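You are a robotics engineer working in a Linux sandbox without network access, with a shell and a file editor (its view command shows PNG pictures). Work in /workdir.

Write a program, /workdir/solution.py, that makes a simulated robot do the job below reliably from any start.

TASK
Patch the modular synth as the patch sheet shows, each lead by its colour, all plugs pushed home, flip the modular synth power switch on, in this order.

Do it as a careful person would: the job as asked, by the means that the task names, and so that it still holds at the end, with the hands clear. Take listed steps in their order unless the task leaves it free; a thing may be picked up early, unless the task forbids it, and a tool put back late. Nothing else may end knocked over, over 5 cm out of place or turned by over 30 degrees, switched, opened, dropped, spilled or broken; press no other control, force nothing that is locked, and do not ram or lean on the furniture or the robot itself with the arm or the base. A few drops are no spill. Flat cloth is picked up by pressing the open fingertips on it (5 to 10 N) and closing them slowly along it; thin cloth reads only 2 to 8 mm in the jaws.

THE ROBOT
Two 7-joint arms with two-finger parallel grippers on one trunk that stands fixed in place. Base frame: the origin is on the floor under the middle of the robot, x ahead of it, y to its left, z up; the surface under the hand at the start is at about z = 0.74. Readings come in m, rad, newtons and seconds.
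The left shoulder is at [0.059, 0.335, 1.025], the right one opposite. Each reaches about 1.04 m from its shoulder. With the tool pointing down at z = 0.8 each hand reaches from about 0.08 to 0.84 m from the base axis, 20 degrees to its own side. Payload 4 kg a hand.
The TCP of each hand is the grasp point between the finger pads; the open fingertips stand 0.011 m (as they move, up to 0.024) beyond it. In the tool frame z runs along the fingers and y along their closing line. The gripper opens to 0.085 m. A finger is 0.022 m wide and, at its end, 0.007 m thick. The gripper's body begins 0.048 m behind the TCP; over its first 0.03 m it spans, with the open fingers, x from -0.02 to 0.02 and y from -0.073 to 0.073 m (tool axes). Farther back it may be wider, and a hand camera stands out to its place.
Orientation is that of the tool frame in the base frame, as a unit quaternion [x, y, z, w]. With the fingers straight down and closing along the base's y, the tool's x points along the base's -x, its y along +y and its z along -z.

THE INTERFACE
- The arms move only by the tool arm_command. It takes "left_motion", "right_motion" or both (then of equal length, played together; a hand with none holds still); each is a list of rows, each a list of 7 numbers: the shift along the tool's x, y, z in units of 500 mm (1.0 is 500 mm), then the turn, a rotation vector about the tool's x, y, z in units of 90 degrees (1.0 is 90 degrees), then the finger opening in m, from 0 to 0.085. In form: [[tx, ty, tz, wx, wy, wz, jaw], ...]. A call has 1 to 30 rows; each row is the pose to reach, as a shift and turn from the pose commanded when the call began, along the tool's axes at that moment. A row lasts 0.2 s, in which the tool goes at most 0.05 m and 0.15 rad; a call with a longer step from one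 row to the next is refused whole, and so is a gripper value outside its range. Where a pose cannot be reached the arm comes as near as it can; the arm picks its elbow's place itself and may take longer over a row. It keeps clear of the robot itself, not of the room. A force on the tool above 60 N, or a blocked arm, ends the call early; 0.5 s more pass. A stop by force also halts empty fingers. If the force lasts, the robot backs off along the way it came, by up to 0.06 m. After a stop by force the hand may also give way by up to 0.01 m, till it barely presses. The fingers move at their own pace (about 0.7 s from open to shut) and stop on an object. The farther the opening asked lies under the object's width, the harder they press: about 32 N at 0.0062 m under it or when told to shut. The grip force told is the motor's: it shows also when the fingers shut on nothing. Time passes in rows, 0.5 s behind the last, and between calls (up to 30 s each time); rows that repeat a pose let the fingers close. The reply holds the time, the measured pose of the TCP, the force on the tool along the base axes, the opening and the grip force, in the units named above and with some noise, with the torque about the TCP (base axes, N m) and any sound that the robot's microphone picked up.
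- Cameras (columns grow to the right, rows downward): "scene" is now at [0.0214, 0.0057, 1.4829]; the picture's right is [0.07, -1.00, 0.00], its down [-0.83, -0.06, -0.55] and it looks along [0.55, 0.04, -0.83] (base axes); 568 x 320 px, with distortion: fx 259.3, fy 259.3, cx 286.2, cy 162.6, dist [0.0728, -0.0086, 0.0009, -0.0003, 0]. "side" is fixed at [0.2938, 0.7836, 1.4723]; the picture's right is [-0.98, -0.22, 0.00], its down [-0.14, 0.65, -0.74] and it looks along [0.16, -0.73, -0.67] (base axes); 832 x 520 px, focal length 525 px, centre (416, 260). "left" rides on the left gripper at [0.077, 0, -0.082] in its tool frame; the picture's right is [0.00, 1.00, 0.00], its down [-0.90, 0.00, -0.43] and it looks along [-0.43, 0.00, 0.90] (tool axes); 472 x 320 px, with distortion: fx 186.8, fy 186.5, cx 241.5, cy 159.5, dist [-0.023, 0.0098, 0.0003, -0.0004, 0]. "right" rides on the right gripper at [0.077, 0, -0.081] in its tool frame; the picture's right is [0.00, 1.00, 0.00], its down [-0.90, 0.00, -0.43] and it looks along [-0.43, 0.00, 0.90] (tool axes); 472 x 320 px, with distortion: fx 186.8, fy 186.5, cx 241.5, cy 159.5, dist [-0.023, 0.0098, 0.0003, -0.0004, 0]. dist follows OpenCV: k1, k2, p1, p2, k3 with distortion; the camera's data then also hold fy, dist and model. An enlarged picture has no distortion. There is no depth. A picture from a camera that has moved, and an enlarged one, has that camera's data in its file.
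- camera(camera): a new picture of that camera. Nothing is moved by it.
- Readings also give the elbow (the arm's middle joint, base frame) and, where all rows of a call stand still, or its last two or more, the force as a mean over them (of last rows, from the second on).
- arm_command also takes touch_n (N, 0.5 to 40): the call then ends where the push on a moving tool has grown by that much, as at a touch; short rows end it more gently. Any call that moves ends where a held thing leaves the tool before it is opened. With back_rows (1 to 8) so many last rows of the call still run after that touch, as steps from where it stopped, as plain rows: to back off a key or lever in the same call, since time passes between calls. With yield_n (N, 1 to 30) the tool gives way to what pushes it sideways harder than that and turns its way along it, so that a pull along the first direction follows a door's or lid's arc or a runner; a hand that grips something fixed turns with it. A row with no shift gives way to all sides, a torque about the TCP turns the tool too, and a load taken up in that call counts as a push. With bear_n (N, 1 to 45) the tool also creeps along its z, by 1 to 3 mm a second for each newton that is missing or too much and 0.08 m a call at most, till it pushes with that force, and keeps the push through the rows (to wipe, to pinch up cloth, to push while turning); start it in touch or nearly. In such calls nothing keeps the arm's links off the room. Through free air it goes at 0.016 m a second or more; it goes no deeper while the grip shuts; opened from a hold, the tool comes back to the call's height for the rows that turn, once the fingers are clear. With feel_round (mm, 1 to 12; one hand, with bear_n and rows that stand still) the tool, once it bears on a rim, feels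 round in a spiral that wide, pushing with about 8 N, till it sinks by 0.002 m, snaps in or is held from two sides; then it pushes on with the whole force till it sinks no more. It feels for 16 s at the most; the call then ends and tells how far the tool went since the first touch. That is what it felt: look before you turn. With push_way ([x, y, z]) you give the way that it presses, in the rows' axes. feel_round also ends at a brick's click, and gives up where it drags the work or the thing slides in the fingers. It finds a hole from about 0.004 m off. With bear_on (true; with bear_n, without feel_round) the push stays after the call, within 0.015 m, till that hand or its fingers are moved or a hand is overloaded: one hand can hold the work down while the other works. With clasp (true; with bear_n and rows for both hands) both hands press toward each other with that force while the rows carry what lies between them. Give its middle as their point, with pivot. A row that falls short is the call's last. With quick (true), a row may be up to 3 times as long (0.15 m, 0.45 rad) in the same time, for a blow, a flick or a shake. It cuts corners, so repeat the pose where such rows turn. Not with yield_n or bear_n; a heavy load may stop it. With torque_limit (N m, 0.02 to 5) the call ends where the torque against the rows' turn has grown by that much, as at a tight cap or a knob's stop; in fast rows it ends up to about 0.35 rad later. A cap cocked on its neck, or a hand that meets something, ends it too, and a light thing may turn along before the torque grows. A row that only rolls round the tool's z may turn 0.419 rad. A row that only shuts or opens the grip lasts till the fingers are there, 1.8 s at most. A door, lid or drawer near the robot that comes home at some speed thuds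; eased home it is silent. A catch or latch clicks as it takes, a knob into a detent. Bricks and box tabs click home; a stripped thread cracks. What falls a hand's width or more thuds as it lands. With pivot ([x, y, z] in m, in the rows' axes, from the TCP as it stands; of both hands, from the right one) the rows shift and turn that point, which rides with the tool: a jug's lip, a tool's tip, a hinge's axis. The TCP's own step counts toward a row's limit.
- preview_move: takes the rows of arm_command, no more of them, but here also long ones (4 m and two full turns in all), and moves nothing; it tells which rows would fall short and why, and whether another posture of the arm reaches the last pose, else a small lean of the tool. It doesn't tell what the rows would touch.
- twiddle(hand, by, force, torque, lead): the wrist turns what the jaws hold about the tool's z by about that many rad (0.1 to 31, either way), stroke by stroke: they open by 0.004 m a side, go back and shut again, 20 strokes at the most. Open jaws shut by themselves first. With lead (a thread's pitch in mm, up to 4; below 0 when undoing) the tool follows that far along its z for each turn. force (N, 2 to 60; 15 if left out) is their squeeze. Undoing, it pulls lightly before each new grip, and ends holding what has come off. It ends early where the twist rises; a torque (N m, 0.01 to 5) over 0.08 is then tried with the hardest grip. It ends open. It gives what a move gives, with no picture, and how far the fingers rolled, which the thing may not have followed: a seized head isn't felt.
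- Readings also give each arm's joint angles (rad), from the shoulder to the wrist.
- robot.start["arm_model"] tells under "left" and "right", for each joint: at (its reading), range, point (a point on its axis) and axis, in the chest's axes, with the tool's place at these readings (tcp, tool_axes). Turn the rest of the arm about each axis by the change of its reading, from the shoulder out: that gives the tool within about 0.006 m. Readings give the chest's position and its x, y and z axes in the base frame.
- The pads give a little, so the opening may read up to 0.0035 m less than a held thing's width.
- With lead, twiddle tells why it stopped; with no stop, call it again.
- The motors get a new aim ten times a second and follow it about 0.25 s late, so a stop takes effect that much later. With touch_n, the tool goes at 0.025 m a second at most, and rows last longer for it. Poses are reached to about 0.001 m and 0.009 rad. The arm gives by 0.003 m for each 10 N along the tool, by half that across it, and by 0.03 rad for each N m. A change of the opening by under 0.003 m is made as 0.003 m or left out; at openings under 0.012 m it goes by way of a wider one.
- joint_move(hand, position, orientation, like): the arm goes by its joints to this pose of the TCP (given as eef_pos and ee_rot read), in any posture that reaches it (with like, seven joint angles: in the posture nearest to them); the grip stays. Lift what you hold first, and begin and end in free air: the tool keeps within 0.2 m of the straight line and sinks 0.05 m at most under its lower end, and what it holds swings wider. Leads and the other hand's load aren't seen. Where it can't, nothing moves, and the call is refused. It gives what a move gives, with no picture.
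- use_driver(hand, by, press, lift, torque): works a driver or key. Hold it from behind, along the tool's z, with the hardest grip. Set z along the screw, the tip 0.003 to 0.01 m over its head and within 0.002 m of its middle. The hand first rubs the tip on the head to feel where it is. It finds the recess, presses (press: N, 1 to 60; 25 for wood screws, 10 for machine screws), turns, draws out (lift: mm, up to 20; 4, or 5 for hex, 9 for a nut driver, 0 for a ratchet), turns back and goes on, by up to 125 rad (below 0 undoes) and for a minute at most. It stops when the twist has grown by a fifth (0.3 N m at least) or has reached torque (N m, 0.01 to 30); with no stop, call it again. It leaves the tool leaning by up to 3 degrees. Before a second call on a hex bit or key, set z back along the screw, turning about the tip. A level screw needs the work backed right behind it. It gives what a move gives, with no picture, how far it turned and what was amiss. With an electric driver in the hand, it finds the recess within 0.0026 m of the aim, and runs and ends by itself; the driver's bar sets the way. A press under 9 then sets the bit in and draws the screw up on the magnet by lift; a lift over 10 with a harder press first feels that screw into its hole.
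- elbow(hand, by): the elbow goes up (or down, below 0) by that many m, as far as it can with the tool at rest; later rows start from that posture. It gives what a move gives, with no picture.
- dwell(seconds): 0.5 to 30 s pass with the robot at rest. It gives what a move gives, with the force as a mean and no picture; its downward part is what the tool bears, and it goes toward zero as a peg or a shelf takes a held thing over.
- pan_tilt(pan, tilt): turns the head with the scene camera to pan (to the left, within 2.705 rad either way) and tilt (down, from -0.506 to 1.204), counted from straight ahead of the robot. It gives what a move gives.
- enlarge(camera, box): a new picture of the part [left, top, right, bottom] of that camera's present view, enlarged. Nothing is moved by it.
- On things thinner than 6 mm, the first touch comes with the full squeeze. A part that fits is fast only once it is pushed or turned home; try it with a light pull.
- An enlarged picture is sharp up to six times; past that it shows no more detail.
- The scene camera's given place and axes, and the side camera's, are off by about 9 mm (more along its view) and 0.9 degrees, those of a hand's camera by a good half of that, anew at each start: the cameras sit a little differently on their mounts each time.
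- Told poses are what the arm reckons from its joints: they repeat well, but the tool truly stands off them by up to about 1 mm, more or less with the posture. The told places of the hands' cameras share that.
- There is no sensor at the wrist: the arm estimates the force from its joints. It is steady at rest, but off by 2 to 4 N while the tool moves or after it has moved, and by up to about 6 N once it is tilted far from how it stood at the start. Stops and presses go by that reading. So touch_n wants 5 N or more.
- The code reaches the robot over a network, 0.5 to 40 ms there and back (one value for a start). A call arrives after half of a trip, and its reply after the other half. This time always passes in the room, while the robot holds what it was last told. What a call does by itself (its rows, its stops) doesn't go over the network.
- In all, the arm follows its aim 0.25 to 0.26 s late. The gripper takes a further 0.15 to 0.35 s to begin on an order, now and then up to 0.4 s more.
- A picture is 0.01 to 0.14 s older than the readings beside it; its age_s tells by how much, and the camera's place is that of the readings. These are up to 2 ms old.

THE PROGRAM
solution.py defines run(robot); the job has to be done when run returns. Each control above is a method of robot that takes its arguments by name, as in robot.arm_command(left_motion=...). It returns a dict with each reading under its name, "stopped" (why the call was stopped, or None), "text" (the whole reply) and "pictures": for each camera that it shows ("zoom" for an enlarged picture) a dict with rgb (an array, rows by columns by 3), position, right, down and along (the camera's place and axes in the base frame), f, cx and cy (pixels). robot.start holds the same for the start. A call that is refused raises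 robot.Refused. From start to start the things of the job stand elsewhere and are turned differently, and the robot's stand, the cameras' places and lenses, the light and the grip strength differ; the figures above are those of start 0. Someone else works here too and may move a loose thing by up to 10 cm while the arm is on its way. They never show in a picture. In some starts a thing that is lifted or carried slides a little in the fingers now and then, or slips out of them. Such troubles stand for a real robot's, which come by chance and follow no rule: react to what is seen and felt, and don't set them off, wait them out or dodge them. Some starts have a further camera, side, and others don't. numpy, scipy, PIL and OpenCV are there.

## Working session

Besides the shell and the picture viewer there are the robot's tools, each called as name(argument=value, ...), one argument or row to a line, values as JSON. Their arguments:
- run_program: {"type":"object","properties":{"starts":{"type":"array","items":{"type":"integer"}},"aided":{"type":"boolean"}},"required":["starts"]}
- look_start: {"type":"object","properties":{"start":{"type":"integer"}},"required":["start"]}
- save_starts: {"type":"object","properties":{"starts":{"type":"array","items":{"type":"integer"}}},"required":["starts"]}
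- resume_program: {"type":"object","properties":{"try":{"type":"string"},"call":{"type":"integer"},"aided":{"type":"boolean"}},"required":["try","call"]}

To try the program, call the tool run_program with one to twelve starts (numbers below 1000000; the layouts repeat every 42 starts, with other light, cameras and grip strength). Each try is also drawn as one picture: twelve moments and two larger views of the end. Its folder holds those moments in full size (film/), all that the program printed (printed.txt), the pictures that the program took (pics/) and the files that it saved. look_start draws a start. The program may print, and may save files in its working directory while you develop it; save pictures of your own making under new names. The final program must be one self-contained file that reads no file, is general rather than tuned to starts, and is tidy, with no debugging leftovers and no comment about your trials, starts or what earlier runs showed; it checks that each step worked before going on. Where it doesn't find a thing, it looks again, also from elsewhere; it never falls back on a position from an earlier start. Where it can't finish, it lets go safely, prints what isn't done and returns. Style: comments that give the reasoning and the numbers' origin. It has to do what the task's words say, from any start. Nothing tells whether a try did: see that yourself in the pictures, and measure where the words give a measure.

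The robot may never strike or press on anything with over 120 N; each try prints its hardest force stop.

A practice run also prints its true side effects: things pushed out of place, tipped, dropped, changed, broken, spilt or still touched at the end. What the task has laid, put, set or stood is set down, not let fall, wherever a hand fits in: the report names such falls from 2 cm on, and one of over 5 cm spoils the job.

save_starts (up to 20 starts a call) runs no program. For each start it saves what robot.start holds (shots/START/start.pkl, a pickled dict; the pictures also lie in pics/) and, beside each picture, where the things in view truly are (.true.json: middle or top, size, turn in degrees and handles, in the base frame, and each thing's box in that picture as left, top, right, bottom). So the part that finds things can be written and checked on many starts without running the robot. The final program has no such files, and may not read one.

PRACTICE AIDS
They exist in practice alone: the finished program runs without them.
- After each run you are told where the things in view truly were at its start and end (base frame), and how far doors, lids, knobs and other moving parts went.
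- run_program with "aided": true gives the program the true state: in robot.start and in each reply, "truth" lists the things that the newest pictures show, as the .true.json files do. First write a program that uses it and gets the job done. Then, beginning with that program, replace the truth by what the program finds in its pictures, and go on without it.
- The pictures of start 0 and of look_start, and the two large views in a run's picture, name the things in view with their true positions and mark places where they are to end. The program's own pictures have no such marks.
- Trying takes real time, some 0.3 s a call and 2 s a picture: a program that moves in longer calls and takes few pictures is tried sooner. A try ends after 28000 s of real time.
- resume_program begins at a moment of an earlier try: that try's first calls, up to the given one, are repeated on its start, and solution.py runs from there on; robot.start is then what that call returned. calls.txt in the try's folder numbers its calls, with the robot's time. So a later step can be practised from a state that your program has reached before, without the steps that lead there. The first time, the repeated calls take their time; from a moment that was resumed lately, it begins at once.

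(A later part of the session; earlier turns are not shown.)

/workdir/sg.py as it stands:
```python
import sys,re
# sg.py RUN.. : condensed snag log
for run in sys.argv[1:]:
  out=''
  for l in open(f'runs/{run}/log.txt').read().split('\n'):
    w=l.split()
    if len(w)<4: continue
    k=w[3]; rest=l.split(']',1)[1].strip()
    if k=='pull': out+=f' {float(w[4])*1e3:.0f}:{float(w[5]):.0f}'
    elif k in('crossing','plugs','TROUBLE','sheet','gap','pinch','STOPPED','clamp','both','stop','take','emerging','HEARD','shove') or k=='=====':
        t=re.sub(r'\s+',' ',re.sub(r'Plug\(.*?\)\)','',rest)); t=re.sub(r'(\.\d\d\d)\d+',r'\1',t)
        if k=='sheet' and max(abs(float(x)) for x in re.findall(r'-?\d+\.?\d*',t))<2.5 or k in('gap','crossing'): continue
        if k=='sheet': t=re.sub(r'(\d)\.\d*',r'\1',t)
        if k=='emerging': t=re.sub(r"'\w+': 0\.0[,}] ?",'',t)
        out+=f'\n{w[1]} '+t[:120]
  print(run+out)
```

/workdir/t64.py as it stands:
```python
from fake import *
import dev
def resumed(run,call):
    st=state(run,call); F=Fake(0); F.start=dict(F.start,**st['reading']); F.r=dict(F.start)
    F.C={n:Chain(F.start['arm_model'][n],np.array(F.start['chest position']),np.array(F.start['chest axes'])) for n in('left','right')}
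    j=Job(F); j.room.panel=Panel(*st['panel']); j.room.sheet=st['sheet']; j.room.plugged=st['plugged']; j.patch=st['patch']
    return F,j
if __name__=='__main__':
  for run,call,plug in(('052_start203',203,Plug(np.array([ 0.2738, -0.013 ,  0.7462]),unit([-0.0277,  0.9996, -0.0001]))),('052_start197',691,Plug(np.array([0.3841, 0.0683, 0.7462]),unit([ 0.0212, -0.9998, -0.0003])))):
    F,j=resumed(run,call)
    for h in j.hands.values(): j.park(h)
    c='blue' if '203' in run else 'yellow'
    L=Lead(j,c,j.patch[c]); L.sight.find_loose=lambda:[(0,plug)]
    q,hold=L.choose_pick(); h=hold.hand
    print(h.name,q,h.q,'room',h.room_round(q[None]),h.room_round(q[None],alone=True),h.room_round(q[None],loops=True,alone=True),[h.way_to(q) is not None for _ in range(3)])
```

run_program(
  starts=[3,23,38,220,222,223,227,231,232,234,236,240],
)

```text
start 3: the program ran to its end; ended at 1066 s after 920 calls; force stops 0; side effects: none; picture: runs/059_start3/film.png
truly, at the start (base frame, m): yellow patch lead middle [0.353, 0.203, 0.743]; yellow plug middle [0.353, 0.377, 0.746], turned -5.0 degrees; yellow plug middle [0.352, 0.029, 0.746], turned -5.0 degrees; blue patch lead middle [0.384, -0.346, 0.743]; blue plug middle [0.357, -0.174, 0.746], turned 5.0 degrees; blue plug middle [0.411, -0.518, 0.746], turned 5.0 degrees; green patch lead middle [0.398, 0.181, 0.743]; green plug middle [0.414, 0.354, 0.746], turned -10.0 degrees; green plug middle [0.381, 0.008, 0.746], turned -9.0 degrees; red patch lead middle [0.375, -0.2, 0.743]; red plug middle [0.331, -0.032, 0.746], turned 10.0 degrees; red plug middle [0.419, -0.369, 0.746], turned 11.0 degrees; purple patch lead middle [0.678, 0.194, 0.743]; purple plug middle [0.736, 0.358, 0.746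], turned -23.0 degrees; purple plug middle [0.621, 0.03, 0.746], turned -24.0 degrees; orange patch lead middle [0.609, -0.261, 0.743]
truly, at the end (base frame, m): yellow patch lead middle [0.458, 0.033, 0.902]; yellow plug middle [0.44, 0.084, 0.811], turned -60.0 degrees; yellow plug middle [0.44, 0.026, 0.81], turned -151.0 degrees; blue patch lead middle [0.538, 0.011, 0.875]; blue plug middle [0.475, 0.026, 0.812], turned -98.0 degrees; blue plug middle [0.511, -0.032, 0.812], turned 178.0 degrees; green patch lead middle [0.55, -0.04, 0.879]; green plug middle [0.51, 0.026, 0.81], turned -54.0 degrees; green plug middle [0.511, -0.09, 0.811], turned -86.0 degrees; red patch lead middle [0.483, -0.086, 0.898]; red plug middle [0.441, -0.032, 0.81], turned -88.0 degrees; red plug middle [0.477, -0.148, 0.81], turned -72.0 degrees; purple patch lead middle [0.514, -0.123, 0.905]; purple plug middle [0.476, -0.09, 0.811], turned -29.0 degrees; purple plug middle [0.512, -0.148, 0.812], turned -79.0 degrees; orange patch lead middle [0.475, -0.133, 0.902]
Not done: the power is not seen to be on; leads still to be patched: pink. Last trouble: the pin does not find the jack.

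start 23: the program ran to its end; ended at 2285 s after 1766 calls; force stops 0; side effects: none; picture: runs/059_start23/film.png
truly, at the start (base frame, m): yellow patch lead middle [0.345, 0.187, 0.743]; yellow plug middle [0.354, 0.361, 0.746], turned -7.0 degrees; yellow plug middle [0.337, 0.014, 0.746], turned -7.0 degrees; blue patch lead middle [0.372, -0.314, 0.744]; blue plug middle [0.315, -0.151, 0.746], turned -78.0 degrees; blue plug middle [0.429, -0.478, 0.746], turned 14.0 degrees; green patch lead middle [0.389, 0.202, 0.743]; green plug middle [0.4, 0.376, 0.746], turned -8.0 degrees; green plug middle [0.378, 0.028, 0.746], turned -7.0 degrees; red patch lead middle [0.362, -0.242, 0.743]; red plug middle [0.36, -0.07, 0.746], turned 1.0 degrees; red plug middle [0.365, -0.414, 0.746], turned 4.0 degrees; purple patch lead middle [0.645, 0.165, 0.743]; purple plug middle [0.641, 0.338, 0.746], turned -2.0 degrees; purple plug middle [0.65, -0.01, 0.746], turned -3.0 degrees; orange patch lead middle [0.623, -0.303, 0.743]
truly, at the end (base frame, m): yellow patch lead middle [0.475, 0.115, 0.901]; yellow plug middle [0.461, 0.169, 0.811], turned -63.0 degrees; yellow plug middle [0.458, 0.11, 0.81], turned -156.0 degrees; blue patch lead middle [0.554, 0.087, 0.878]; blue plug middle [0.493, 0.108, 0.811], turned -88.0 degrees; blue plug middle [0.524, 0.048, 0.812], turned 174.0 degrees; green patch lead middle [0.561, 0.037, 0.881]; green plug middle [0.528, 0.106, 0.81], turned -59.0 degrees; green plug middle [0.52, -0.01, 0.81], turned -88.0 degrees; red patch lead middle [0.487, 0.009, 0.899]; red plug middle [0.454, 0.053, 0.811], turned -75.0 degrees; red plug middle [0.481, -0.066, 0.811], turned -123.0 degrees; purple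 patch lead middle [0.519, -0.044, 0.904]; purple plug middle [0.485, -0.007, 0.811], turned -33.0 degrees; purple plug middle [0.516, -0.068, 0.811], turned -76.0 degrees; orange patch lead middle [0.49, -0.053, 0.898]
Not done: the power is not seen to be on; leads still to be patched: pink. Last trouble: the fingers missed the plug.

start 38: the program ran to its end; ended at 1280 s after 995 calls; force stops 0; side effects: none; picture: runs/059_start38/film.png
truly, at the start (base frame, m): yellow patch lead middle [0.332, 0.301, 0.743]; yellow plug middle [0.368, 0.472, 0.746], turned -17.0 degrees; yellow plug middle [0.295, 0.131, 0.746], turned -17.0 degrees; blue patch lead middle [0.29, -0.216, 0.743]; blue plug middle [0.3, -0.042, 0.746], turned -8.0 degrees; blue plug middle [0.278, -0.39, 0.746], turned -8.0 degrees; green patch lead middle [0.292, 0.231, 0.743]; green plug middle [0.306, 0.404, 0.746], turned -9.0 degrees; green plug middle [0.278, 0.057, 0.746], turned -8.0 degrees; red patch lead middle [0.323, -0.102, 0.743]; red plug middle [0.329, 0.072, 0.746], turned -6.0 degrees; red plug middle [0.316, -0.276, 0.746], turned -6.0 degrees; purple patch lead middle [0.693, 0.206, 0.744]; purple plug middle [0.722, 0.376, 0.746], turned -14.0 degrees; purple plug middle [0.663, 0.034, 0.746], turned 170.0 degrees; orange patch lead middle [0.592, -0.126, 0.743]
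truly, at the end (base frame, m): yellow patch lead middle [0.425, 0.191, 0.902]; yellow plug middle [0.41, 0.242, 0.81], turned -60.0 degrees; yellow plug middle [0.409, 0.184, 0.81], turned -160.0 degrees; blue patch lead middle [0.506, 0.163, 0.879]; blue plug middle [0.444, 0.184, 0.811], turned -105.0 degrees; blue plug middle [0.479, 0.125, 0.81], turned 177.0 degrees; green patch lead middle [0.518, 0.118, 0.883]; green plug middle [0.479, 0.184, 0.812], turned -54.0 degrees; green plug middle [0.479, 0.067, 0.811], turned -96.0 degrees; red patch lead middle [0.439, 0.082, 0.901]; red plug middle [0.409, 0.126, 0.81], turned -99.0 degrees; red plug middle [0.444, 0.009, 0.81], turned -119.0 degrees; purple patch lead middle [0.438, 0.021, 0.834]; purple plug middle [0.444, 0.068, 0.81], turned 21.0 degrees; purple plug middle [0.479, 0.01, 0.811], turned -167.0 degrees; orange patch lead middle [0.443, 0.016, 0.902]

start 220: the program ran to its end; ended at 988 s after 801 calls; force stops 0; side effects: none; picture: runs/059_start220/film.png
truly, at the start (base frame, m): yellow patch lead middle [0.292, 0.223, 0.743]; yellow plug middle [0.281, 0.397, 0.746], turned -1.0 degrees; yellow plug middle [0.303, 0.05, 0.746], turned -1.0 degrees; blue patch lead middle [0.294, -0.199, 0.743]; blue plug middle [0.29, -0.025, 0.746], turned -3.0 degrees; blue plug middle [0.298, -0.373, 0.746], turned -3.0 degrees; green patch lead middle [0.333, 0.237, 0.743]; green plug middle [0.332, 0.411, 0.746], turned -4.0 degrees; green plug middle [0.332, 0.063, 0.746], turned -4.0 degrees; red patch lead middle [0.369, -0.241, 0.743]; red plug middle [0.328, -0.072, 0.746], turned 10.0 degrees; red plug middle [0.41, -0.41, 0.746], turned 10.0 degrees; purple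 patch lead middle [0.583, 0.202, 0.743]; purple plug middle [0.57, 0.375, 0.746], turned 1.0 degrees; purple plug middle [0.598, 0.028, 0.746], turned 0.0 degrees; orange patch lead middle [0.631, -0.149, 0.743]
truly, at the end (base frame, m): yellow patch lead middle [0.418, 0.12, 0.903]; yellow plug middle [0.41, 0.172, 0.811], turned -77.0 degrees; yellow plug middle [0.408, 0.114, 0.811], turned -158.0 degrees; blue patch lead middle [0.504, 0.09, 0.878]; blue plug middle [0.443, 0.113, 0.812], turned -113.0 degrees; blue plug middle [0.475, 0.053, 0.812], turned 174.0 degrees; green patch lead middle [0.513, 0.044, 0.881]; green plug middle [0.478, 0.111, 0.81], turned -57.0 degrees; green plug middle [0.472, -0.005, 0.811], turned -86.0 degrees; red patch lead middle [0.434, 0.013, 0.901]; red plug middle [0.405, 0.056, 0.81], turned -82.0 degrees; red plug middle [0.434, -0.061, 0.811], turned -121.0 degrees; purple patch lead middle [0.481, -0.031, 0.9]; purple plug middle [0.437, -0.003, 0.811], turned -17.0 degrees; purple plug middle [0.469, -0.063, 0.81], turned -74.0 degrees; orange patch lead middle [0.426, -0.055, 0.905]

start 222: the program ran to its end; ended at 1055 s after 816 calls; force stops 0; side effects: none; picture: runs/059_start222/film.png
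truly, at the start (base frame, m): yellow patch lead middle [0.339, 0.173, 0.743]; yellow plug middle [0.33, 0.347, 0.746], turned -2.0 degrees; yellow plug middle [0.348, 0.0, 0.746], turned -2.0 degrees; blue patch lead middle [0.338, -0.235, 0.743]; blue plug middle [0.35, -0.061, 0.746], turned -8.0 degrees; blue plug middle [0.326, -0.408, 0.746], turned -8.0 degrees; green patch lead middle [0.377, 0.189, 0.743]; green plug middle [0.365, 0.363, 0.746], turned 0.0 degrees; green plug middle [0.389, 0.016, 0.746], turned 0.0 degrees; red patch lead middle [0.408, -0.294, 0.743]; red plug middle [0.375, -0.123, 0.746], turned 7.0 degrees; red plug middle [0.44, -0.464, 0.746], turned 7.0 degrees; purple patch lead middle [0.638, 0.16, 0.743]; purple plug middle [0.633, 0.334, 0.746], turned -2.0 degrees; purple plug middle [0.643, -0.014, 0.746], turned -3.0 degrees; orange patch lead middle [0.644, -0.315, 0.743]
truly, at the end (base frame, m): yellow patch lead middle [0.482, 0.118, 0.902]; yellow plug middle [0.468, 0.17, 0.811], turned -64.0 degrees; yellow plug middle [0.465, 0.111, 0.81], turned -155.0 degrees; blue patch lead middle [0.56, 0.093, 0.878]; blue plug middle [0.5, 0.11, 0.81], turned -97.0 degrees; blue plug middle [0.532, 0.05, 0.811], turned 176.0 degrees; green patch lead middle [0.571, 0.04, 0.881]; green plug middle [0.535, 0.108, 0.812], turned -56.0 degrees; green plug middle [0.529, -0.008, 0.811], turned -86.0 degrees; red patch lead middle [0.494, 0.009, 0.9]; red plug middle [0.462, 0.054, 0.811], turned -82.0 degrees; red plug middle [0.492, -0.064, 0.811], turned -123.0 degrees; purple patch lead middle [0.537, -0.034, 0.902]; purple plug middle [0.494, -0.006, 0.81], turned -103.0 degrees; purple plug middle [0.527, -0.066, 0.811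], turned -73.0 degrees; orange patch lead middle [0.492, -0.058, 0.902]

start 223: the program ran to its end; ended at 1130 s after 924 calls; force stops 0; side effects: none; picture: runs/059_start223/film.png
truly, at the start (base frame, m): yellow patch lead middle [0.234, 0.184, 0.743]; yellow plug middle [0.242, 0.358, 0.746], turned -7.0 degrees; yellow plug middle [0.225, 0.011, 0.746], turned -7.0 degrees; blue patch lead middle [0.243, -0.266, 0.743]; blue plug middle [0.243, -0.092, 0.746], turned -4.0 degrees; blue plug middle [0.243, -0.44, 0.746], turned -4.0 degrees; green patch lead middle [0.284, 0.164, 0.743]; green plug middle [0.281, 0.338, 0.746], turned -3.0 degrees; green plug middle [0.286, -0.01, 0.746], turned -3.0 degrees; red patch lead middle [0.28, -0.261, 0.743]; red plug middle [0.274, -0.087, 0.746], turned -2.0 degrees; red plug middle [0.286, -0.434, 0.746], turned -1.0 degrees; purple patch lead middle [0.589, 0.111, 0.743]; purple plug middle [0.596, 0.285, 0.746], turned -6.0 degrees; purple plug middle [0.583, -0.063, 0.746], turned -6.0 degrees; orange patch lead middle [0.607, -0.196, 0.743]
truly, at the end (base frame, m): yellow patch lead middle [0.367, 0.131, 0.904]; yellow plug middle [0.366, 0.182, 0.811], turned -78.0 degrees; yellow plug middle [0.363, 0.124, 0.81], turned -163.0 degrees; blue patch lead middle [0.458, 0.104, 0.853]; blue plug middle [0.398, 0.122, 0.812], turned 157.0 degrees; blue plug middle [0.429, 0.062, 0.811], turned 174.0 degrees; green patch lead middle [0.478, 0.061, 0.837]; green plug middle [0.433, 0.12, 0.81], turned -69.0 degrees; green plug middle [0.426, 0.004, 0.811], turned -86.0 degrees; red patch lead middle [0.376, 0.043, 0.877]; red plug middle [0.36, 0.067, 0.81], turned -93.0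 degrees; red plug middle [0.388, -0.051, 0.81], turned -108.0 degrees; purple patch lead middle [0.382, -0.059, 0.853]; purple plug middle [0.391, 0.006, 0.811], turned -82.0 degrees; purple plug middle [0.423, -0.053, 0.811], turned -79.0 degrees; orange patch lead middle [0.354, -0.045, 0.901]

start 227: the program ran to its end; ended at 997 s after 812 calls; force stops 0; side effects: none; picture: runs/059_start227/film.png
truly, at the start (base frame, m): yellow patch lead middle [0.345, 0.2, 0.743]; yellow plug middle [0.351, 0.374, 0.746], turned -6.0 degrees; yellow plug middle [0.34, 0.026, 0.746], turned -6.0 degrees; blue patch lead middle [0.341, -0.281, 0.743]; blue plug middle [0.34, -0.107, 0.746], turned -4.0 degrees; blue plug middle [0.341, -0.455, 0.746], turned -4.0 degrees; green patch lead middle [0.375, 0.2, 0.743]; green plug middle [0.381, 0.374, 0.746], turned -7.0 degrees; green plug middle [0.368, 0.026, 0.746], turned -6.0 degrees; red patch lead middle [0.374, -0.235, 0.743]; red plug middle [0.376, -0.061, 0.746], turned -5.0 degrees; red plug middle [0.371, -0.409, 0.746], turned -4.0 degrees; purple patch lead middle [0.627, 0.188, 0.743]; purple plug middle [0.619, 0.362, 0.746], turned -1.0 degrees; purple plug middle [0.635, 0.014, 0.746], turned -1.0 degrees; orange patch lead middle [0.58, -0.3, 0.743]
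truly, at the end (base frame, m): yellow patch lead middle [0.465, 0.084, 0.902]; yellow plug middle [0.446, 0.135, 0.812], turned -57.0 degrees; yellow plug middle [0.449, 0.077, 0.81], turned -155.0 degrees; blue patch lead middle [0.547, 0.062, 0.878]; blue plug middle [0.484, 0.078, 0.81], turned -94.0 degrees; blue plug middle [0.521, 0.021, 0.81], turned 178.0 degrees; green patch lead middle [0.56, 0.015, 0.881]; green plug middle [0.519, 0.08, 0.81], turned -52.0 degrees; green plug middle [0.523, -0.037, 0.812], turned -86.0 degrees; red patch lead middle [0.487, -0.02, 0.899]; red plug middle [0.451, 0.019, 0.811], turned -62.0 degrees; red plug middle [0.49, -0.096, 0.811], turned -117.0 degrees; purple patch lead middle [0.525, -0.072, 0.905]; purple plug middle [0.488, -0.038, 0.812], turned -28.0 degrees; purple plug middle [0.525, -0.095, 0.81], turned -70.0 degrees; orange patch lead middle [0.494, -0.087, 0.901]

start 231: the program ran to its end; ended at 1044 s after 822 calls; force stops 0; side effects: none; picture: runs/059_start231/film.png
truly, at the start (base frame, m): yellow patch lead middle [0.348, 0.28, 0.743]; yellow plug middle [0.344, 0.454, 0.746], turned -4.0 degrees; yellow plug middle [0.351, 0.106, 0.746], turned -4.0 degrees; blue patch lead middle [0.337, -0.167, 0.743]; blue plug middle [0.34, 0.007, 0.746], turned -5.0 degrees; blue plug middle [0.334, -0.341, 0.746], turned -5.0 degrees; green patch lead middle [0.38, 0.295, 0.743]; green plug middle [0.381, 0.469, 0.746], turned -5.0 degrees; green plug middle [0.378, 0.121, 0.746], turned -4.0 degrees; red patch lead middle [0.373, -0.167, 0.743]; red plug middle [0.377, 0.007, 0.746], turned -5.0 degrees; red plug middle [0.369, -0.341, 0.746], turned -5.0 degrees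; purple patch lead middle [0.708, 0.224, 0.743]; purple plug middle [0.735, 0.396, 0.746], turned -12.0 degrees; purple plug middle [0.683, 0.052, 0.746], turned -13.0 degrees; orange patch lead middle [0.72, -0.036, 0.743]
truly, at the end (base frame, m): yellow patch lead middle [0.461, 0.193, 0.901]; yellow plug middle [0.441, 0.244, 0.811], turned -55.0 degrees; yellow plug middle [0.445, 0.186, 0.81], turned -155.0 degrees; blue patch lead middle [0.543, 0.173, 0.877]; blue plug middle [0.48, 0.188, 0.811], turned -107.0 degrees; blue plug middle [0.519, 0.133, 0.81], turned -179.0 degrees; green patch lead middle [0.558, 0.129, 0.88]; green plug middle [0.515, 0.191, 0.81], turned -50.0 degrees; green plug middle [0.523, 0.075, 0.811], turned -81.0 degrees; red patch lead middle [0.486, 0.088, 0.9]; red plug middle [0.449, 0.128, 0.811], turned -81.0 degrees; red plug middle [0.492, 0.014, 0.81], turned -115.0 degrees; purple patch lead middle [0.54, 0.066, 0.886]; purple plug middle [0.527, 0.017, 0.811], turned 170.0 degrees; purple plug middle [0.488, 0.072, 0.811], turned -176.0 degrees; orange patch lead middle [0.49, 0.024, 0.903]

start 232: the program ran to its end; ended at 1016 s after 821 calls; force stops 0; side effects: none; picture: runs/059_start232/film.png
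truly, at the start (base frame, m): yellow patch lead middle [0.292, 0.236, 0.743]; yellow plug middle [0.304, 0.41, 0.746], turned -9.0 degrees; yellow plug middle [0.279, 0.062, 0.746], turned -9.0 degrees; blue patch lead middle [0.339, -0.28, 0.743]; blue plug middle [0.299, -0.114, 0.746], turned 2.0 degrees; blue plug middle [0.374, -0.449, 0.746], turned 0.0 degrees; green patch lead middle [0.333, 0.237, 0.743]; green plug middle [0.332, 0.411, 0.746], turned -4.0 degrees; green plug middle [0.332, 0.063, 0.746], turned -4.0 degrees; red patch lead middle [0.339, -0.239, 0.744]; red plug middle [0.339, -0.065, 0.746], turned -2.0 degrees; red plug middle [0.34, -0.413, 0.746], turned -7.0 degrees; purple patch lead middle [0.615, 0.149, 0.743]; purple plug middle [0.568, 0.316, 0.746], turned 12.0 degrees; purple plug middle [0.663, -0.019, 0.746], turned 12.0 degrees; orange patch lead middle [0.566, -0.218, 0.743]
truly, at the end (base frame, m): yellow patch lead middle [0.417, 0.061, 0.903]; yellow plug middle [0.411, 0.114, 0.811], turned -78.0 degrees; yellow plug middle [0.408, 0.056, 0.81], turned -161.0 degrees; blue patch lead middle [0.504, 0.035, 0.879]; blue plug middle [0.443, 0.055, 0.811], turned -97.0 degrees; blue plug middle [0.476, -0.005, 0.81], turned 175.0 degrees; green patch lead middle [0.514, -0.014, 0.882]; green plug middle [0.478, 0.053, 0.811], turned -58.0 degrees; green plug middle [0.474, -0.063, 0.811], turned -73.0 degrees; red patch lead middle [0.433, -0.042, 0.9]; red plug middle [0.406, -0.002, 0.81], turned -33.0 degrees; red plug middle [0.436, -0.12, 0.811], turned -108.0 degrees; purple patch lead middle [0.476, -0.095, 0.904]; purple plug middle [0.438, -0.061, 0.811], turned -32.0 degrees; purple plug middle [0.471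, -0.121, 0.812], turned -65.0 degrees; orange patch lead middle [0.43, -0.113, 0.904]

start 234: the program ran to its end; ended at 980 s after 781 calls; force stops 0; side effects: none; picture: runs/059_start234/film.png
truly, at the start (base frame, m): yellow patch lead middle [0.353, 0.161, 0.743]; yellow plug middle [0.355, 0.335, 0.746], turned -5.0 degrees; yellow plug middle [0.351, -0.013, 0.746], turned -5.0 degrees; blue patch lead middle [0.326, -0.277, 0.743]; blue plug middle [0.328, -0.103, 0.746], turned -5.0 degrees; blue plug middle [0.323, -0.451, 0.746], turned -5.0 degrees; green patch lead middle [0.382, 0.187, 0.743]; green plug middle [0.382, 0.361, 0.746], turned -4.0 degrees; green plug middle [0.382, 0.013, 0.746], turned -4.0 degrees; red patch lead middle [0.408, -0.221, 0.743]; red plug middle [0.387, -0.048, 0.746], turned 3.0 degrees; red plug middle [0.429, -0.394, 0.746], turned 4.0 degrees; purple patch lead middle [0.709, 0.118, 0.744]; purple plug middle [0.753, 0.286, 0.746], turned -27.0 degrees; purple plug middle [0.671, -0.051, 0.746], turned -7.0 degrees; orange patch lead middle [0.623, -0.316, 0.743]
truly, at the end (base frame, m): yellow patch lead middle [0.475, 0.106, 0.901]; yellow plug middle [0.458, 0.158, 0.811], turned -63.0 degrees; yellow plug middle [0.456, 0.099, 0.811], turned -158.0 degrees; blue patch lead middle [0.552, 0.081, 0.877]; blue plug middle [0.491, 0.099, 0.812], turned -101.0 degrees; blue plug middle [0.524, 0.039, 0.811], turned 177.0 degrees; green patch lead middle [0.563, 0.03, 0.88]; green plug middle [0.526, 0.098, 0.811], turned -55.0 degrees; green plug middle [0.522, -0.019, 0.812], turned -88.0 degrees; red patch lead middle [0.487, -0.001, 0.899]; red plug middle [0.454, 0.042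, 0.81], turned -69.0 degrees; red plug middle [0.485, -0.076, 0.811], turned -120.0 degrees; purple patch lead middle [0.513, -0.07, 0.9]; purple plug middle [0.487, -0.017, 0.811], turned -35.0 degrees; purple plug middle [0.52, -0.077, 0.811], turned -74.0 degrees; orange patch lead middle [0.481, -0.072, 0.904]

start 236: the program ran to its end; ended at 972 s after 789 calls; force stops 0; side effects: none; picture: runs/059_start236/film.png
truly, at the start (base frame, m): yellow patch lead middle [0.401, 0.175, 0.743]; yellow plug middle [0.397, 0.349, 0.746], turned -3.0 degrees; yellow plug middle [0.405, 0.002, 0.746], turned -3.0 degrees; blue patch lead middle [0.39, -0.258, 0.743]; blue plug middle [0.397, -0.084, 0.746], turned -7.0 degrees; blue plug middle [0.382, -0.432, 0.746], turned -6.0 degrees; green patch lead middle [0.433, 0.187, 0.743]; green plug middle [0.432, 0.361, 0.746], turned -4.0 degrees; green plug middle [0.432, 0.013, 0.746], turned -4.0 degrees; red patch lead middle [0.455, -0.312, 0.743]; red plug middle [0.428, -0.14, 0.746], turned 5.0 degrees; red plug middle [0.482, -0.484, 0.746], turned 5.0 degrees; purple patch lead middle [0.701, 0.072, 0.743]; purple plug middle [0.641, 0.235, 0.746], turned 17.0 degrees; purple plug middle [0.762, -0.091, 0.746], turned 16.0 degrees; orange patch lead middle [0.726, -0.227, 0.743]
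truly, at the end (base frame, m): yellow patch lead middle [0.521, 0.067, 0.9]; yellow plug middle [0.507, 0.12, 0.811], turned -62.0 degrees; yellow plug middle [0.504, 0.062, 0.81], turned -160.0 degrees; blue patch lead middle [0.601, 0.041, 0.875]; blue plug middle [0.539, 0.061, 0.81], turned -99.0 degrees; blue plug middle [0.571, 0.001, 0.81], turned 176.0 degrees; green patch lead middle [0.61, -0.009, 0.879]; green plug middle [0.574, 0.059, 0.81], turned -56.0 degrees; green plug middle [0.568, -0.057, 0.811], turned -89.0 degrees; red patch lead middle [0.533, -0.037, 0.9]; red plug middle [0.501, 0.005, 0.811], turned -68.0 degrees; red plug middle [0.53, -0.113, 0.812], turned -123.0 degrees; purple patch lead middle [0.586, -0.077, 0.89]; purple plug middle [0.565, -0.115, 0.811], turned -178.0 degrees; purple plug middle [0.533, -0.055, 0.812], turned 148.0 degrees; orange patch lead middle [0.532, -0.098, 0.899]

start 240: the program ran to its end; ended at 1015 s after 834 calls; force stops 0; side effects: none; picture: runs/059_start240/film.png
truly, at the start (base frame, m): yellow patch lead middle [0.387, 0.309, 0.743]; yellow plug middle [0.388, 0.483, 0.746], turned -5.0 degrees; yellow plug middle [0.387, 0.135, 0.746], turned -5.0 degrees; blue patch lead middle [0.384, -0.186, 0.743]; blue plug middle [0.389, -0.012, 0.746], turned -6.0 degrees; blue plug middle [0.379, -0.36, 0.746], turned -6.0 degrees; green patch lead middle [0.442, 0.258, 0.743]; green plug middle [0.464, 0.431, 0.746], turned -12.0 degrees; green plug middle [0.419, 0.086, 0.746], turned -11.0 degrees; red patch lead middle [0.442, -0.156, 0.743]; red plug middle [0.441, 0.018, 0.746], turned -4.0 degrees; red plug middle [0.442, -0.33, 0.746], turned -3.0 degrees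; purple patch lead middle [0.677, 0.293, 0.743]; purple plug middle [0.662, 0.466, 0.746], turned 1.0 degrees; purple plug middle [0.692, 0.12, 0.746], turned 1.0 degrees; orange patch lead middle [0.717, -0.131, 0.743]
truly, at the end (base frame, m): yellow patch lead middle [0.524, 0.093, 0.905]; yellow plug middle [0.504, 0.071, 0.81], turned 97.0 degrees; yellow plug middle [0.501, 0.129, 0.812], turned 124.0 degrees; blue patch lead middle [0.602, 0.059, 0.877]; blue plug middle [0.538, 0.073, 0.812], turned -97.0 degrees; blue plug middle [0.576, 0.017, 0.811], turned -180.0 degrees; green patch lead middle [0.615, 0.01, 0.88]; green plug middle [0.573, 0.075, 0.81], turned -52.0 degrees; green plug middle [0.579, -0.041, 0.811], turned -82.0 degrees; red patch lead middle [0.54, -0.043, 0.901]; red plug middle [0.506, 0.013, 0.811], turned -100.0 degrees; red plug middle [0.547, -0.101, 0.811], turned -33.0 degrees; purple patch lead middle [0.58, -0.078, 0.905]; purple plug middle [0.544, -0.043, 0.81], turned -27.0 degrees; purple plug middle [0.582, -0.099, 0.811], turned -69.0 degrees; orange patch lead middle [0.536, -0.096, 0.905]
```

```bash
cd /workdir; python sg.py 059_start3 059_start23 2>&1 | cut -c1-220 | head -150
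```

```text
059_start3
c43 emerging {'blue': 0.2, 'red': 0.59, 'pink': 1.0}
c47 take left 8.464 [ 0.277 -0.102 -0.955] 0 0.022 [ 0.292 -0.040 -0.955]
c65 sheet [-13 -6 0] 3
c68 sheet [-15 1 -0] 3
c71 sheet [-15 6 -0] 3
c84 plugs ['pink'] [ 0.029 -0.015 0.002] [-0.263 0.018 0.002] 0.031 0.070 0.232
c85 TROUBLE the lead under the stand cannot be reached
c95 plugs ['pink'] [ 0.029 -0.015 0.002] [-0.263 0.018 0.002] 0.031 0.070 0.232
c96 TROUBLE the lead under the stand cannot be reached
c106 plugs ['pink'] [ 0.029 -0.015 0.002] [-0.263 0.018 0.002] 0.031 0.070 0.232
c107 TROUBLE the lead under the stand cannot be reached
c117 plugs ['pink'] [ 0.030 -0.015 0.002] [-0.263 0.018 0.002] 0.031 0.070 0.232
c118 TROUBLE the lead under the stand cannot be reached
c128 plugs ['pink'] [ 0.029 -0.015 0.002] [-0.263 0.018 0.002] 0.031 0.070 0.232
c129 TROUBLE the lead under the stand cannot be reached
c139 plugs ['pink'] [ 0.029 -0.015 0.002] [-0.263 0.018 0.002] 0.031 0.070 0.232
c140 TROUBLE the lead under the stand cannot be reached
c150 plugs ['pink'] [ 0.029 -0.015 0.002] [-0.263 0.018 0.002] 0.031 0.070 0.232
c151 TROUBLE the lead under the stand cannot be reached
c161 plugs ['pink'] [ 0.029 -0.015 0.002] [-0.263 0.018 0.002] 0.031 0.070 0.232
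c162 TROUBLE the lead under the stand cannot be reached
c172 plugs ['pink'] [ 0.029 -0.015 0.002] [-0.263 0.018 0.002] 0.031 0.070 0.232
c173 TROUBLE the lead under the stand cannot be reached
c181 ===== green
c191 emerging {'red': 0.27, 'pink': 1.0}
c251 HEARD : snap
c272 HEARD : snap
c279 ===== blue
c291 emerging {'red': 0.29, 'pink': 1.0}
c351 HEARD : snap
c373 HEARD : snap
c380 ===== purple
c392 emerging {'red': 0.3, 'pink': 1.0}
c450 HEARD : snap
c474 HEARD : snap
c479 ===== red
c492 emerging {'red': 0.32, 'pink': 1.0}
c575 HEARD : snap
c599 HEARD : snap
c604 ===== pink
c604 ===== orange
c617 emerging {'red': 0.28, 'pink': 1.0}
c705 HEARD : snap
c734 HEARD : snap
c739 ===== yellow
c753 emerging {'red': 0.29, 'pink': 1.0}
c822 TROUBLE the pin does not find the jack
c854 HEARD : snap
c878 HEARD : snap
c896 ===== pink
c905 ===== pink
059_start23
c43 emerging {'red': 0.25, 'pink': 1.0}
c48 plugs ['pink'] [ 0.116 -0.08 0.002] [-0.162 0.038 0.002] 0.087 0.218 0.085
c48 take right 17.451 [ 0.288 -0.065 -0.955] 0 0.022 [ 0.294 0.027 -0.955]
c67 sheet [ 2 2 -0] -0
c73 pinch 0.004 [-2.9 2.4 2.6] [ 0.043 -0.953 -0.299] 2:8 2:16 6:18 13:22 21:25 30:27 38:29 46:30 53:28 61:33 64:30 72:30 80:29
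c104 sheet [ 15 -18 0] 7
c107 plugs ['pink'] [ 0.040 -0.080 0.002] [-0.208 0.088 0.002] 0.093 0.156 0.145
c108 take left 8.855 [-0.000 -0.000 -1. ] -0.3 0.028 [ 0.149 0.462 -0.874 ]
c137 sheet [-3 10 -0] -1
c139 plugs ['pink'] [ 0.044 -0.077 0.002] [0.046 0.005 0.002] 0.087 0.152 0.135
c142 take left 7.526 [-0.000 -0.000 -1. ] -0.55 0.034 [ 0.291 -0.371 -0.881]
c168 sheet [-0 8 0] -0
c170 plugs ['pink'] [ 0.062 -0.024 0.002] [0.043 0.012 0.002] 0.087 0.152 0.133
c172 clamp 7.693 [ 0.041 -0.006 0.013] [ 0.354 -0.791 -0.497]
c184 both 0.010 [-2.3 1.7 0.9]
c188 stop right 3.607 [ 0. -0.707 -0.707] 9:4 13:8 14:13 17:18 20:23 24:27 28:29 31:33 32:33 33:33 33:34 33:34 33:34 33:34 33:34 33:34 33:34 33:34 33:34 33:35 33:35 33:35 33:35 33:35 33:35 33:35 33:35 33:35 33:35 33:34 3
c269 sheet [-24 24 -0] -7
c283 shove [-0.028 0.004 -0.000]
c283 stop left 0.153 [-0.211 -0.366 -0.906]
c302 sheet [ 3 -36 0] 2
c308 plugs ['pink'] [ 0.055 -0.013 0.002] [ 0.054 -0.006 0.002] 0.076 0.133 0.134
c310 clamp 6.304 [ 0.041 -0.008 0.013] [ 0.062 -0.780 -0.621]
c323 both 0.011 [-0.1 1.6 0.8]
c327 stop right 4.244 [-0. -0.707 -0.707] 11:2 14:6 17:11 20:17 23:20 29:23 45:22 55:21 67:22 77:25 86:27 96:28 106:29 110:32 111:33 112:35 112:35 112:35 112:34 112:34 112:34 112:34 112:34 112:34 112:34 112:34 112:34 112
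c405 sheet [-14 1 0 ] -5
c407 emerging {
c421 emerging {}
c421 ===== green
c431 emerging {
c432 emerging {
c487 HEARD : snap
c509 HEARD : snap
c514 ===== blue
c526 emerging {
c527 emerging {
c587 HEARD : snap
c610 HEARD : snap
c616 ===== purple
c628 emerging {
c629 emerging {
c686 HEARD : snap
c708 HEARD : snap
c713 ===== red
c726 emerging {
c727 emerging {
c789 HEARD : snap
c808 HEARD : snap
c814 ===== pink
c827 emerging {
c828 emerging {
c838 STOPPED stopped in row 2 (left hand): the held thing left the tool; the commanded pose is now the measured one
c838 TROUBLE the fingers missed the plug
c864 emerging {
c865 emerging {
c875 TROUBLE the fingers missed the plug
c899 TROUBLE no hand can get at the lead
c920 TROUBLE no hand can get at the lead
c942 emerging {
c943 emerging {
c954 TROUBLE the fingers missed the plug
c979 TROUBLE no hand can get at the lead
c1001 emerging {
c1002 emerging {
c1014 TROUBLE the fingers missed the plug
c1019 ===== orange
c1030 emerging {
c1031 emerging {
c1088 HEARD : snap
c1113 HEARD : snap
c1119 ===== yellow
c1133 emerging {
c1134 emerging {
c1194 HEARD : snap
c1217 HEARD : snap
c1235 ===== pink
c1245 emerging {
c1246 emerging {
c1256 TROUBLE the fingers missed the plug
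c1282 emerging {
c1283 emerging {
c1293 TROUBLE the fingers missed the plug
c1320 emerging {
c1321 emerging {
c1331 TROUBLE the fingers missed the plug
c1356 emerging {
c1357 emerging {
c1366 TROUBLE the fingers missed the plug
c1392 emerging {
c1393 emerging {
c1405 TROUBLE the fingers missed the plug
c1430 emerging {
c1431 emerging {
c1441 TROUBLE the fingers missed the plug
c1467 emerging {
c1468 emerging {
c1478 TROUBLE the fingers missed the plug
c1494 ===== pink
```

```bash
cd /workdir; grep -c TROUBLE runs/059_*/log.txt; grep -h "END" runs/059_*/log.txt; cat ends.py | head -30
```

```text
runs/059_start220/log.txt:0
runs/059_start222/log.txt:0
runs/059_start223/log.txt:0
runs/059_start227/log.txt:0
runs/059_start23/log.txt:21
runs/059_start231/log.txt:0
runs/059_start232/log.txt:0
runs/059_start234/log.txt:0
runs/059_start236/log.txt:0
runs/059_start240/log.txt:0
runs/059_start3/log.txt:10
runs/059_start38/log.txt:0
[988s c801 f80] END True Counter({'snap': 14, 'click': 1})
[1055s c816 f87] END True Counter({'snap': 14, 'click': 1})
[1130s c924 f99] END True Counter({'snap': 16, 'pop': 2, 'click': 1})
[996s c811 f82] END True Counter({'snap': 14, 'click': 1})
[2285s c1764 f226] END False Counter({'snap': 12})
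[1044s c822 f80] END True Counter({'snap': 14, 'click': 1})
[1016s c821 f82] END True Counter({'snap': 14, 'click': 1})
[980s c781 f77] END True Counter({'snap': 14, 'click': 1})
[972s c787 f79] END True Counter({'snap': 14, 'click': 1})
[1015s c834 f86] END True Counter({'snap': 14, 'click': 1})
[1066s c920 f84] END False Counter({'snap': 12})
[1279s c995 f77] END True Counter({'snap': 14, 'click': 1})
import sys,glob,os,cv2,numpy as np
# ends.py RUNNO [k] : montage of the k-th last zoom picture of each try
run=sys.argv[1]; k=int(sys.argv[2]) if len(sys.argv)>2 else 3
ims=[]
for d in sorted(glob.glob(f'runs/{run}_start*')):
    f=sorted(glob.glob(d+'/pics/*_zoom.png'),key=lambda p:int(os.path.basename(p).split('_')[0]))[-k]
    im=cv2.imread(f); im=cv2.resize(im,(560,int(560*im.shape[0]/im.shape[1])),interpolation=cv2.INTER_AREA)
    c=np.zeros((400,560,3),np.uint8); c[:min(400,im.shape[0])]=im[:400]
    cv2.putText(c,d.split('start')[1],(4,18),0,.6,(0,255,255),2); ims.append(c)
while len(ims)%3: ims.append(ims[0]*0)
cv2.imwrite('v/a.png',np.vstack([np.hstack(ims[i:i+3]) for i in range(0,len(ims),3)]))
```

```bash
cd /workdir; python ends.py 059; grep -n "" runs/059_start23/log.txt | sed -n '/===== pink/,/===== orange/p' | cut -c1-260 | head -40; cat lk.py cp.py td.py
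```

```text
390:[1209s c814 f42] ===== pink
391:[1217s c818 f42] synth ['scene'] [-0.3955 -0.3679 -0.0253] -0.0012 0.9844
392:[1217s c820 f42] sheet [-0.0007  0.0107 -0.0088] 0.0
393:[1217s c826 f42] loose [(0.67, 0.35, array([0.6708, 0.2571, 0.7449]))]
394:[1217s c826 f42] pick left 15.2569 Plug(foot=array([0.6708, 0.2571, 0.7449]), axis=array([-0.2636,  0.9646,  0.0002])) Plug(foot=array([0.019 , 0.    , 0.0199]), axis=array([1., 0., 0.])) [-0.      0.0002 -1.    ] 0 0.022
395:[1217s c827 f42] emerging {'yellow': 0.0, 'green': 0.0, 'blue': 0.0, 'red': 0.0, 'purple': 0.0, 'orange': 0.0, 'pink': 0.0}
396:[1217s c828 f42] emerging {'yellow': 0.0, 'green': 0.0, 'blue': 0.0, 'red': 0.0, 'purple': 0.0, 'orange': 0.0, 'pink': 0.0}
397:[1232s c831 f42] lying [(0.7961614605470698, array([-0.0005, -0.0019, -0.    ]), array([-0.0815,  0.9967, -0.0009]), [38])]
398:[1233s c833 f42] lying [(0.6825395721862404, array([ 0.    ,  0.0003, -0.    ]), array([-0.0706,  0.9975, -0.0014]), [33])]
399:[1236s c836 f42] touch [0.0012 0.0003 0.0103] True [-1.3  0.1  0.6]
400:[1238s c838 f42] STOPPED stopped in row 2 (left hand): the held thing left the tool; the commanded pose is now the measured one
401:[1238s c838 f42] gap 0.0 29.6
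402:[1238s c838 f42] TROUBLE the fingers missed the plug
403:[1245s c844 f42] synth ['scene'] [-0.0336 -0.0025 -0.0242] 0.0001 0.9844
404:[1248s c846 f42] synth ['scene'] [ 0.0312 -0.0379 -0.0225] 0.0 0.9844
405:[1248s c848 f42] sheet [ 0.1305  0.0191 -0.0603] -0.0192
406:[1248s c857 f42] in_air 0.756 [0.6681 0.256  0.7469] [-0.2348  0.967   0.0986] [38, 38, 13]
407:[1248s c857 f43] in_air 0.5783 [0.6668 0.1836 0.7553] [-0.5936 -0.4383  0.6749] [33, 19, 16]
408:[1248s c857 f44] in_air 0.51 [0.6452 0.0954 0.7549] [-0.6718  0.2059  0.7116] [30, 30, 4]
409:[1248s c860 f45] in_air 0.4878 [0.6496 0.089  0.7504] [-0.6464 -0.0831  0.7585] [33, 22, 8]
410:[1248s c860 f46] in_air 0.4069 [0.6541 0.1055 0.7474] [ 0.4429 -0.277  -0.8527] [14, 29, 0]
411:[1248s c860 f47] in_air 0.3409 [0.6355 0.1073 0.7726] [-0.3766 -0.9263  0.0101] [9, 18, 18]
412:[1248s c863 f48] in_air 0.2952 [ 0.4143 -0.2048  0.7399] [ 0.0359 -0.9428 -0.3315] [23, 21, 0]
413:[1248s c863 f49] in_air 0.227 [ 0.625  -0.1016  0.7993] [-0.2109 -0.2388 -0.9479] [0, 6, 0]
414:[1248s c863 f50] in_air 0.155 [ 0.6644 -0.1501  0.8756] [ 0.7498 -0.144  -0.6458] [0, 2, 16]
415:[1248s c863 f51] loose [(0.83, 0.36, array([0.6701, 0.2557, 0.7448]))]
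416:[1248s c863 f51] pick left 15.3354 Plug(foot=array([0.6701, 0.2557, 0.7448]), axis=array([-0.1492,  0.9888, -0.0002])) Plug(foot=array([0.019 , 0.    , 0.0199]), axis=array([1., 0., 0.])) [ 0.     -0.0002 -1.    ] 0 0.022
417:[1248s c864 f51] emerging {'yellow': 0.0, 'green': 0.0, 'blue': 0.0, 'red': 0.0, 'purple': 0.0, 'orange': 0.0, 'pink': 0.0}
418:[1248s c865 f51] emerging {'yellow': 0.0, 'green': 0.0, 'blue': 0.0, 'red': 0.0, 'purple': 0.0, 'orange': 0.0, 'pink': 0.0}
419:[1277s c868 f51] lying [(0.8159782965291468, array([-0.001 , -0.0002,  0.    ]), array([-0.1586,  0.9873,  0.0003]), [38])]
420:[1278s c870 f51] lying [(0.7893169471720711, array([-0.0002,  0.0001,  0.    ]), array([-0.1567,  0.9876,  0.0004]), [38])]
421:[1281s c873 f51] touch [ 0.0004 -0.0008  0.011 ] True [0.  0.  0.5]
422:[1283s c875 f51] gap 0.0 33.1
423:[1283s c875 f51] TROUBLE the fingers missed the plug
424:[1289s c880 f51] synth ['scene'] [-0.0011  0.0451 -0.0218] -0.0 0.9844
425:[1292s c882 f51] synth ['scene'] [-0.0746 -0.0184 -0.0212] 0.0001 0.9844
426:[1292s c884 f51] sheet [-0.0649 -0.015  -0.0255] -0.0027
427:[1292s c893 f51] in_air 0.7541 [0.6678 0.255  0.7476] [-0.217   0.9739  0.0663] [38, 36, 18]
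428:[1292s c893 f52] in_air 0.5825 [0.6769 0.1909 0.7444] [-0.1285 -0.9755  0.1786] [22, 28, 17]
429:[1292s c893 f53] in_air 0.5637 [0.6469 0.2356 0.7966] [-0.3125  0.6895  0.6534] [35, 21, 4]
from dev import *
# lk.py RUN [cols] [last n]: all pictures a (resumed) run took
F=[f for f in pics(sys.argv[1]) if '000_' not in f]; cols=int(sys.argv[2]) if len(sys.argv)>2 else 4
if len(sys.argv)>3: F=F[-int(sys.argv[3]):]
W=1680//cols
tile([cv2.resize(cv2.imread(f),(W,W*5//8),interpolation=cv2.INTER_AREA) for f in F],cols,'v/a.png'); print(len(F))
from dev import *
# cp.py RUN cols c1 c2 ...: montage of the pictures taken at these calls (a-b = range)
C=calls_of(sys.argv[1]); cols=int(sys.argv[2]); W=1680//cols
cs=[]
for a in sys.argv[3:]:
    if '-' in a:
        x,y=map(int,a.split('-')); cs+=[c for c in C if x<=c<=y]
    else: cs.append(int(a))
ims=[]
for c in cs:
    im=cv2.resize(cv2.imread(C[c]),(W,W*5//8),interpolation=cv2.INTER_AREA); cv2.putText(im,str(c),(5,20),0,0.7,(0,0,255),2); ims.append(im)
tile(ims,cols,'v/a.png'); print(cs)
from t64 import *
# td.py cols RUN:call:colour ... top-down views in the stand's corner frame (sheet refitted on the latest sheet zoom)
def snag_at(run,call,colour):
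    F,j=resumed(run,call); C=calls_of(run)
    L=[l for l in open(f'runs/{run}/log.txt') if l.split()[3:4]==['sheet'] and int(l.split()[1][1:])<=call]
    c=int(L[-1].split()[1][1:])
    sheet=find_sheet(vat(run,c-1,'scene'),j.room); j.room.sheet=fit_sheet(vat(run,c,'scene'),sheet)
    S=Snag.__new__(Snag); S.job,S.room=j,j.room; S.puller=j.hands['left']; S.stopper=j.hands['right']; S.colours=[colour]; S.depth=.03
    return S,vat(run,max(k for k in C if k<=call),'scene')
if __name__=='__main__':
  ims=[]
  for a in sys.argv[2:]:
    run,call,colour=a.split(':'); S,v=snag_at(run,int(call),colour)
    g=np.stack(np.broadcast_arrays(np.arange(.22,-.2,-.001),np.arange(-.14,.12,.001)[:,None],0),-1)
    im=v.sample(S.place(g))[...,::-1].astype(np.uint8).copy(); m=v.sample(S.place(g),v.masks[colour])
    im[m>.5]=(0,255,0)
    im[140,:]//=2
    for o in(0,50,100): im[:,220-o]//=2
    cv2.putText(im,a,(5,15),0,.5,(255,255,255),1); ims.append(im)
  tile(ims,int(sys.argv[1]),'v/a.png')
```

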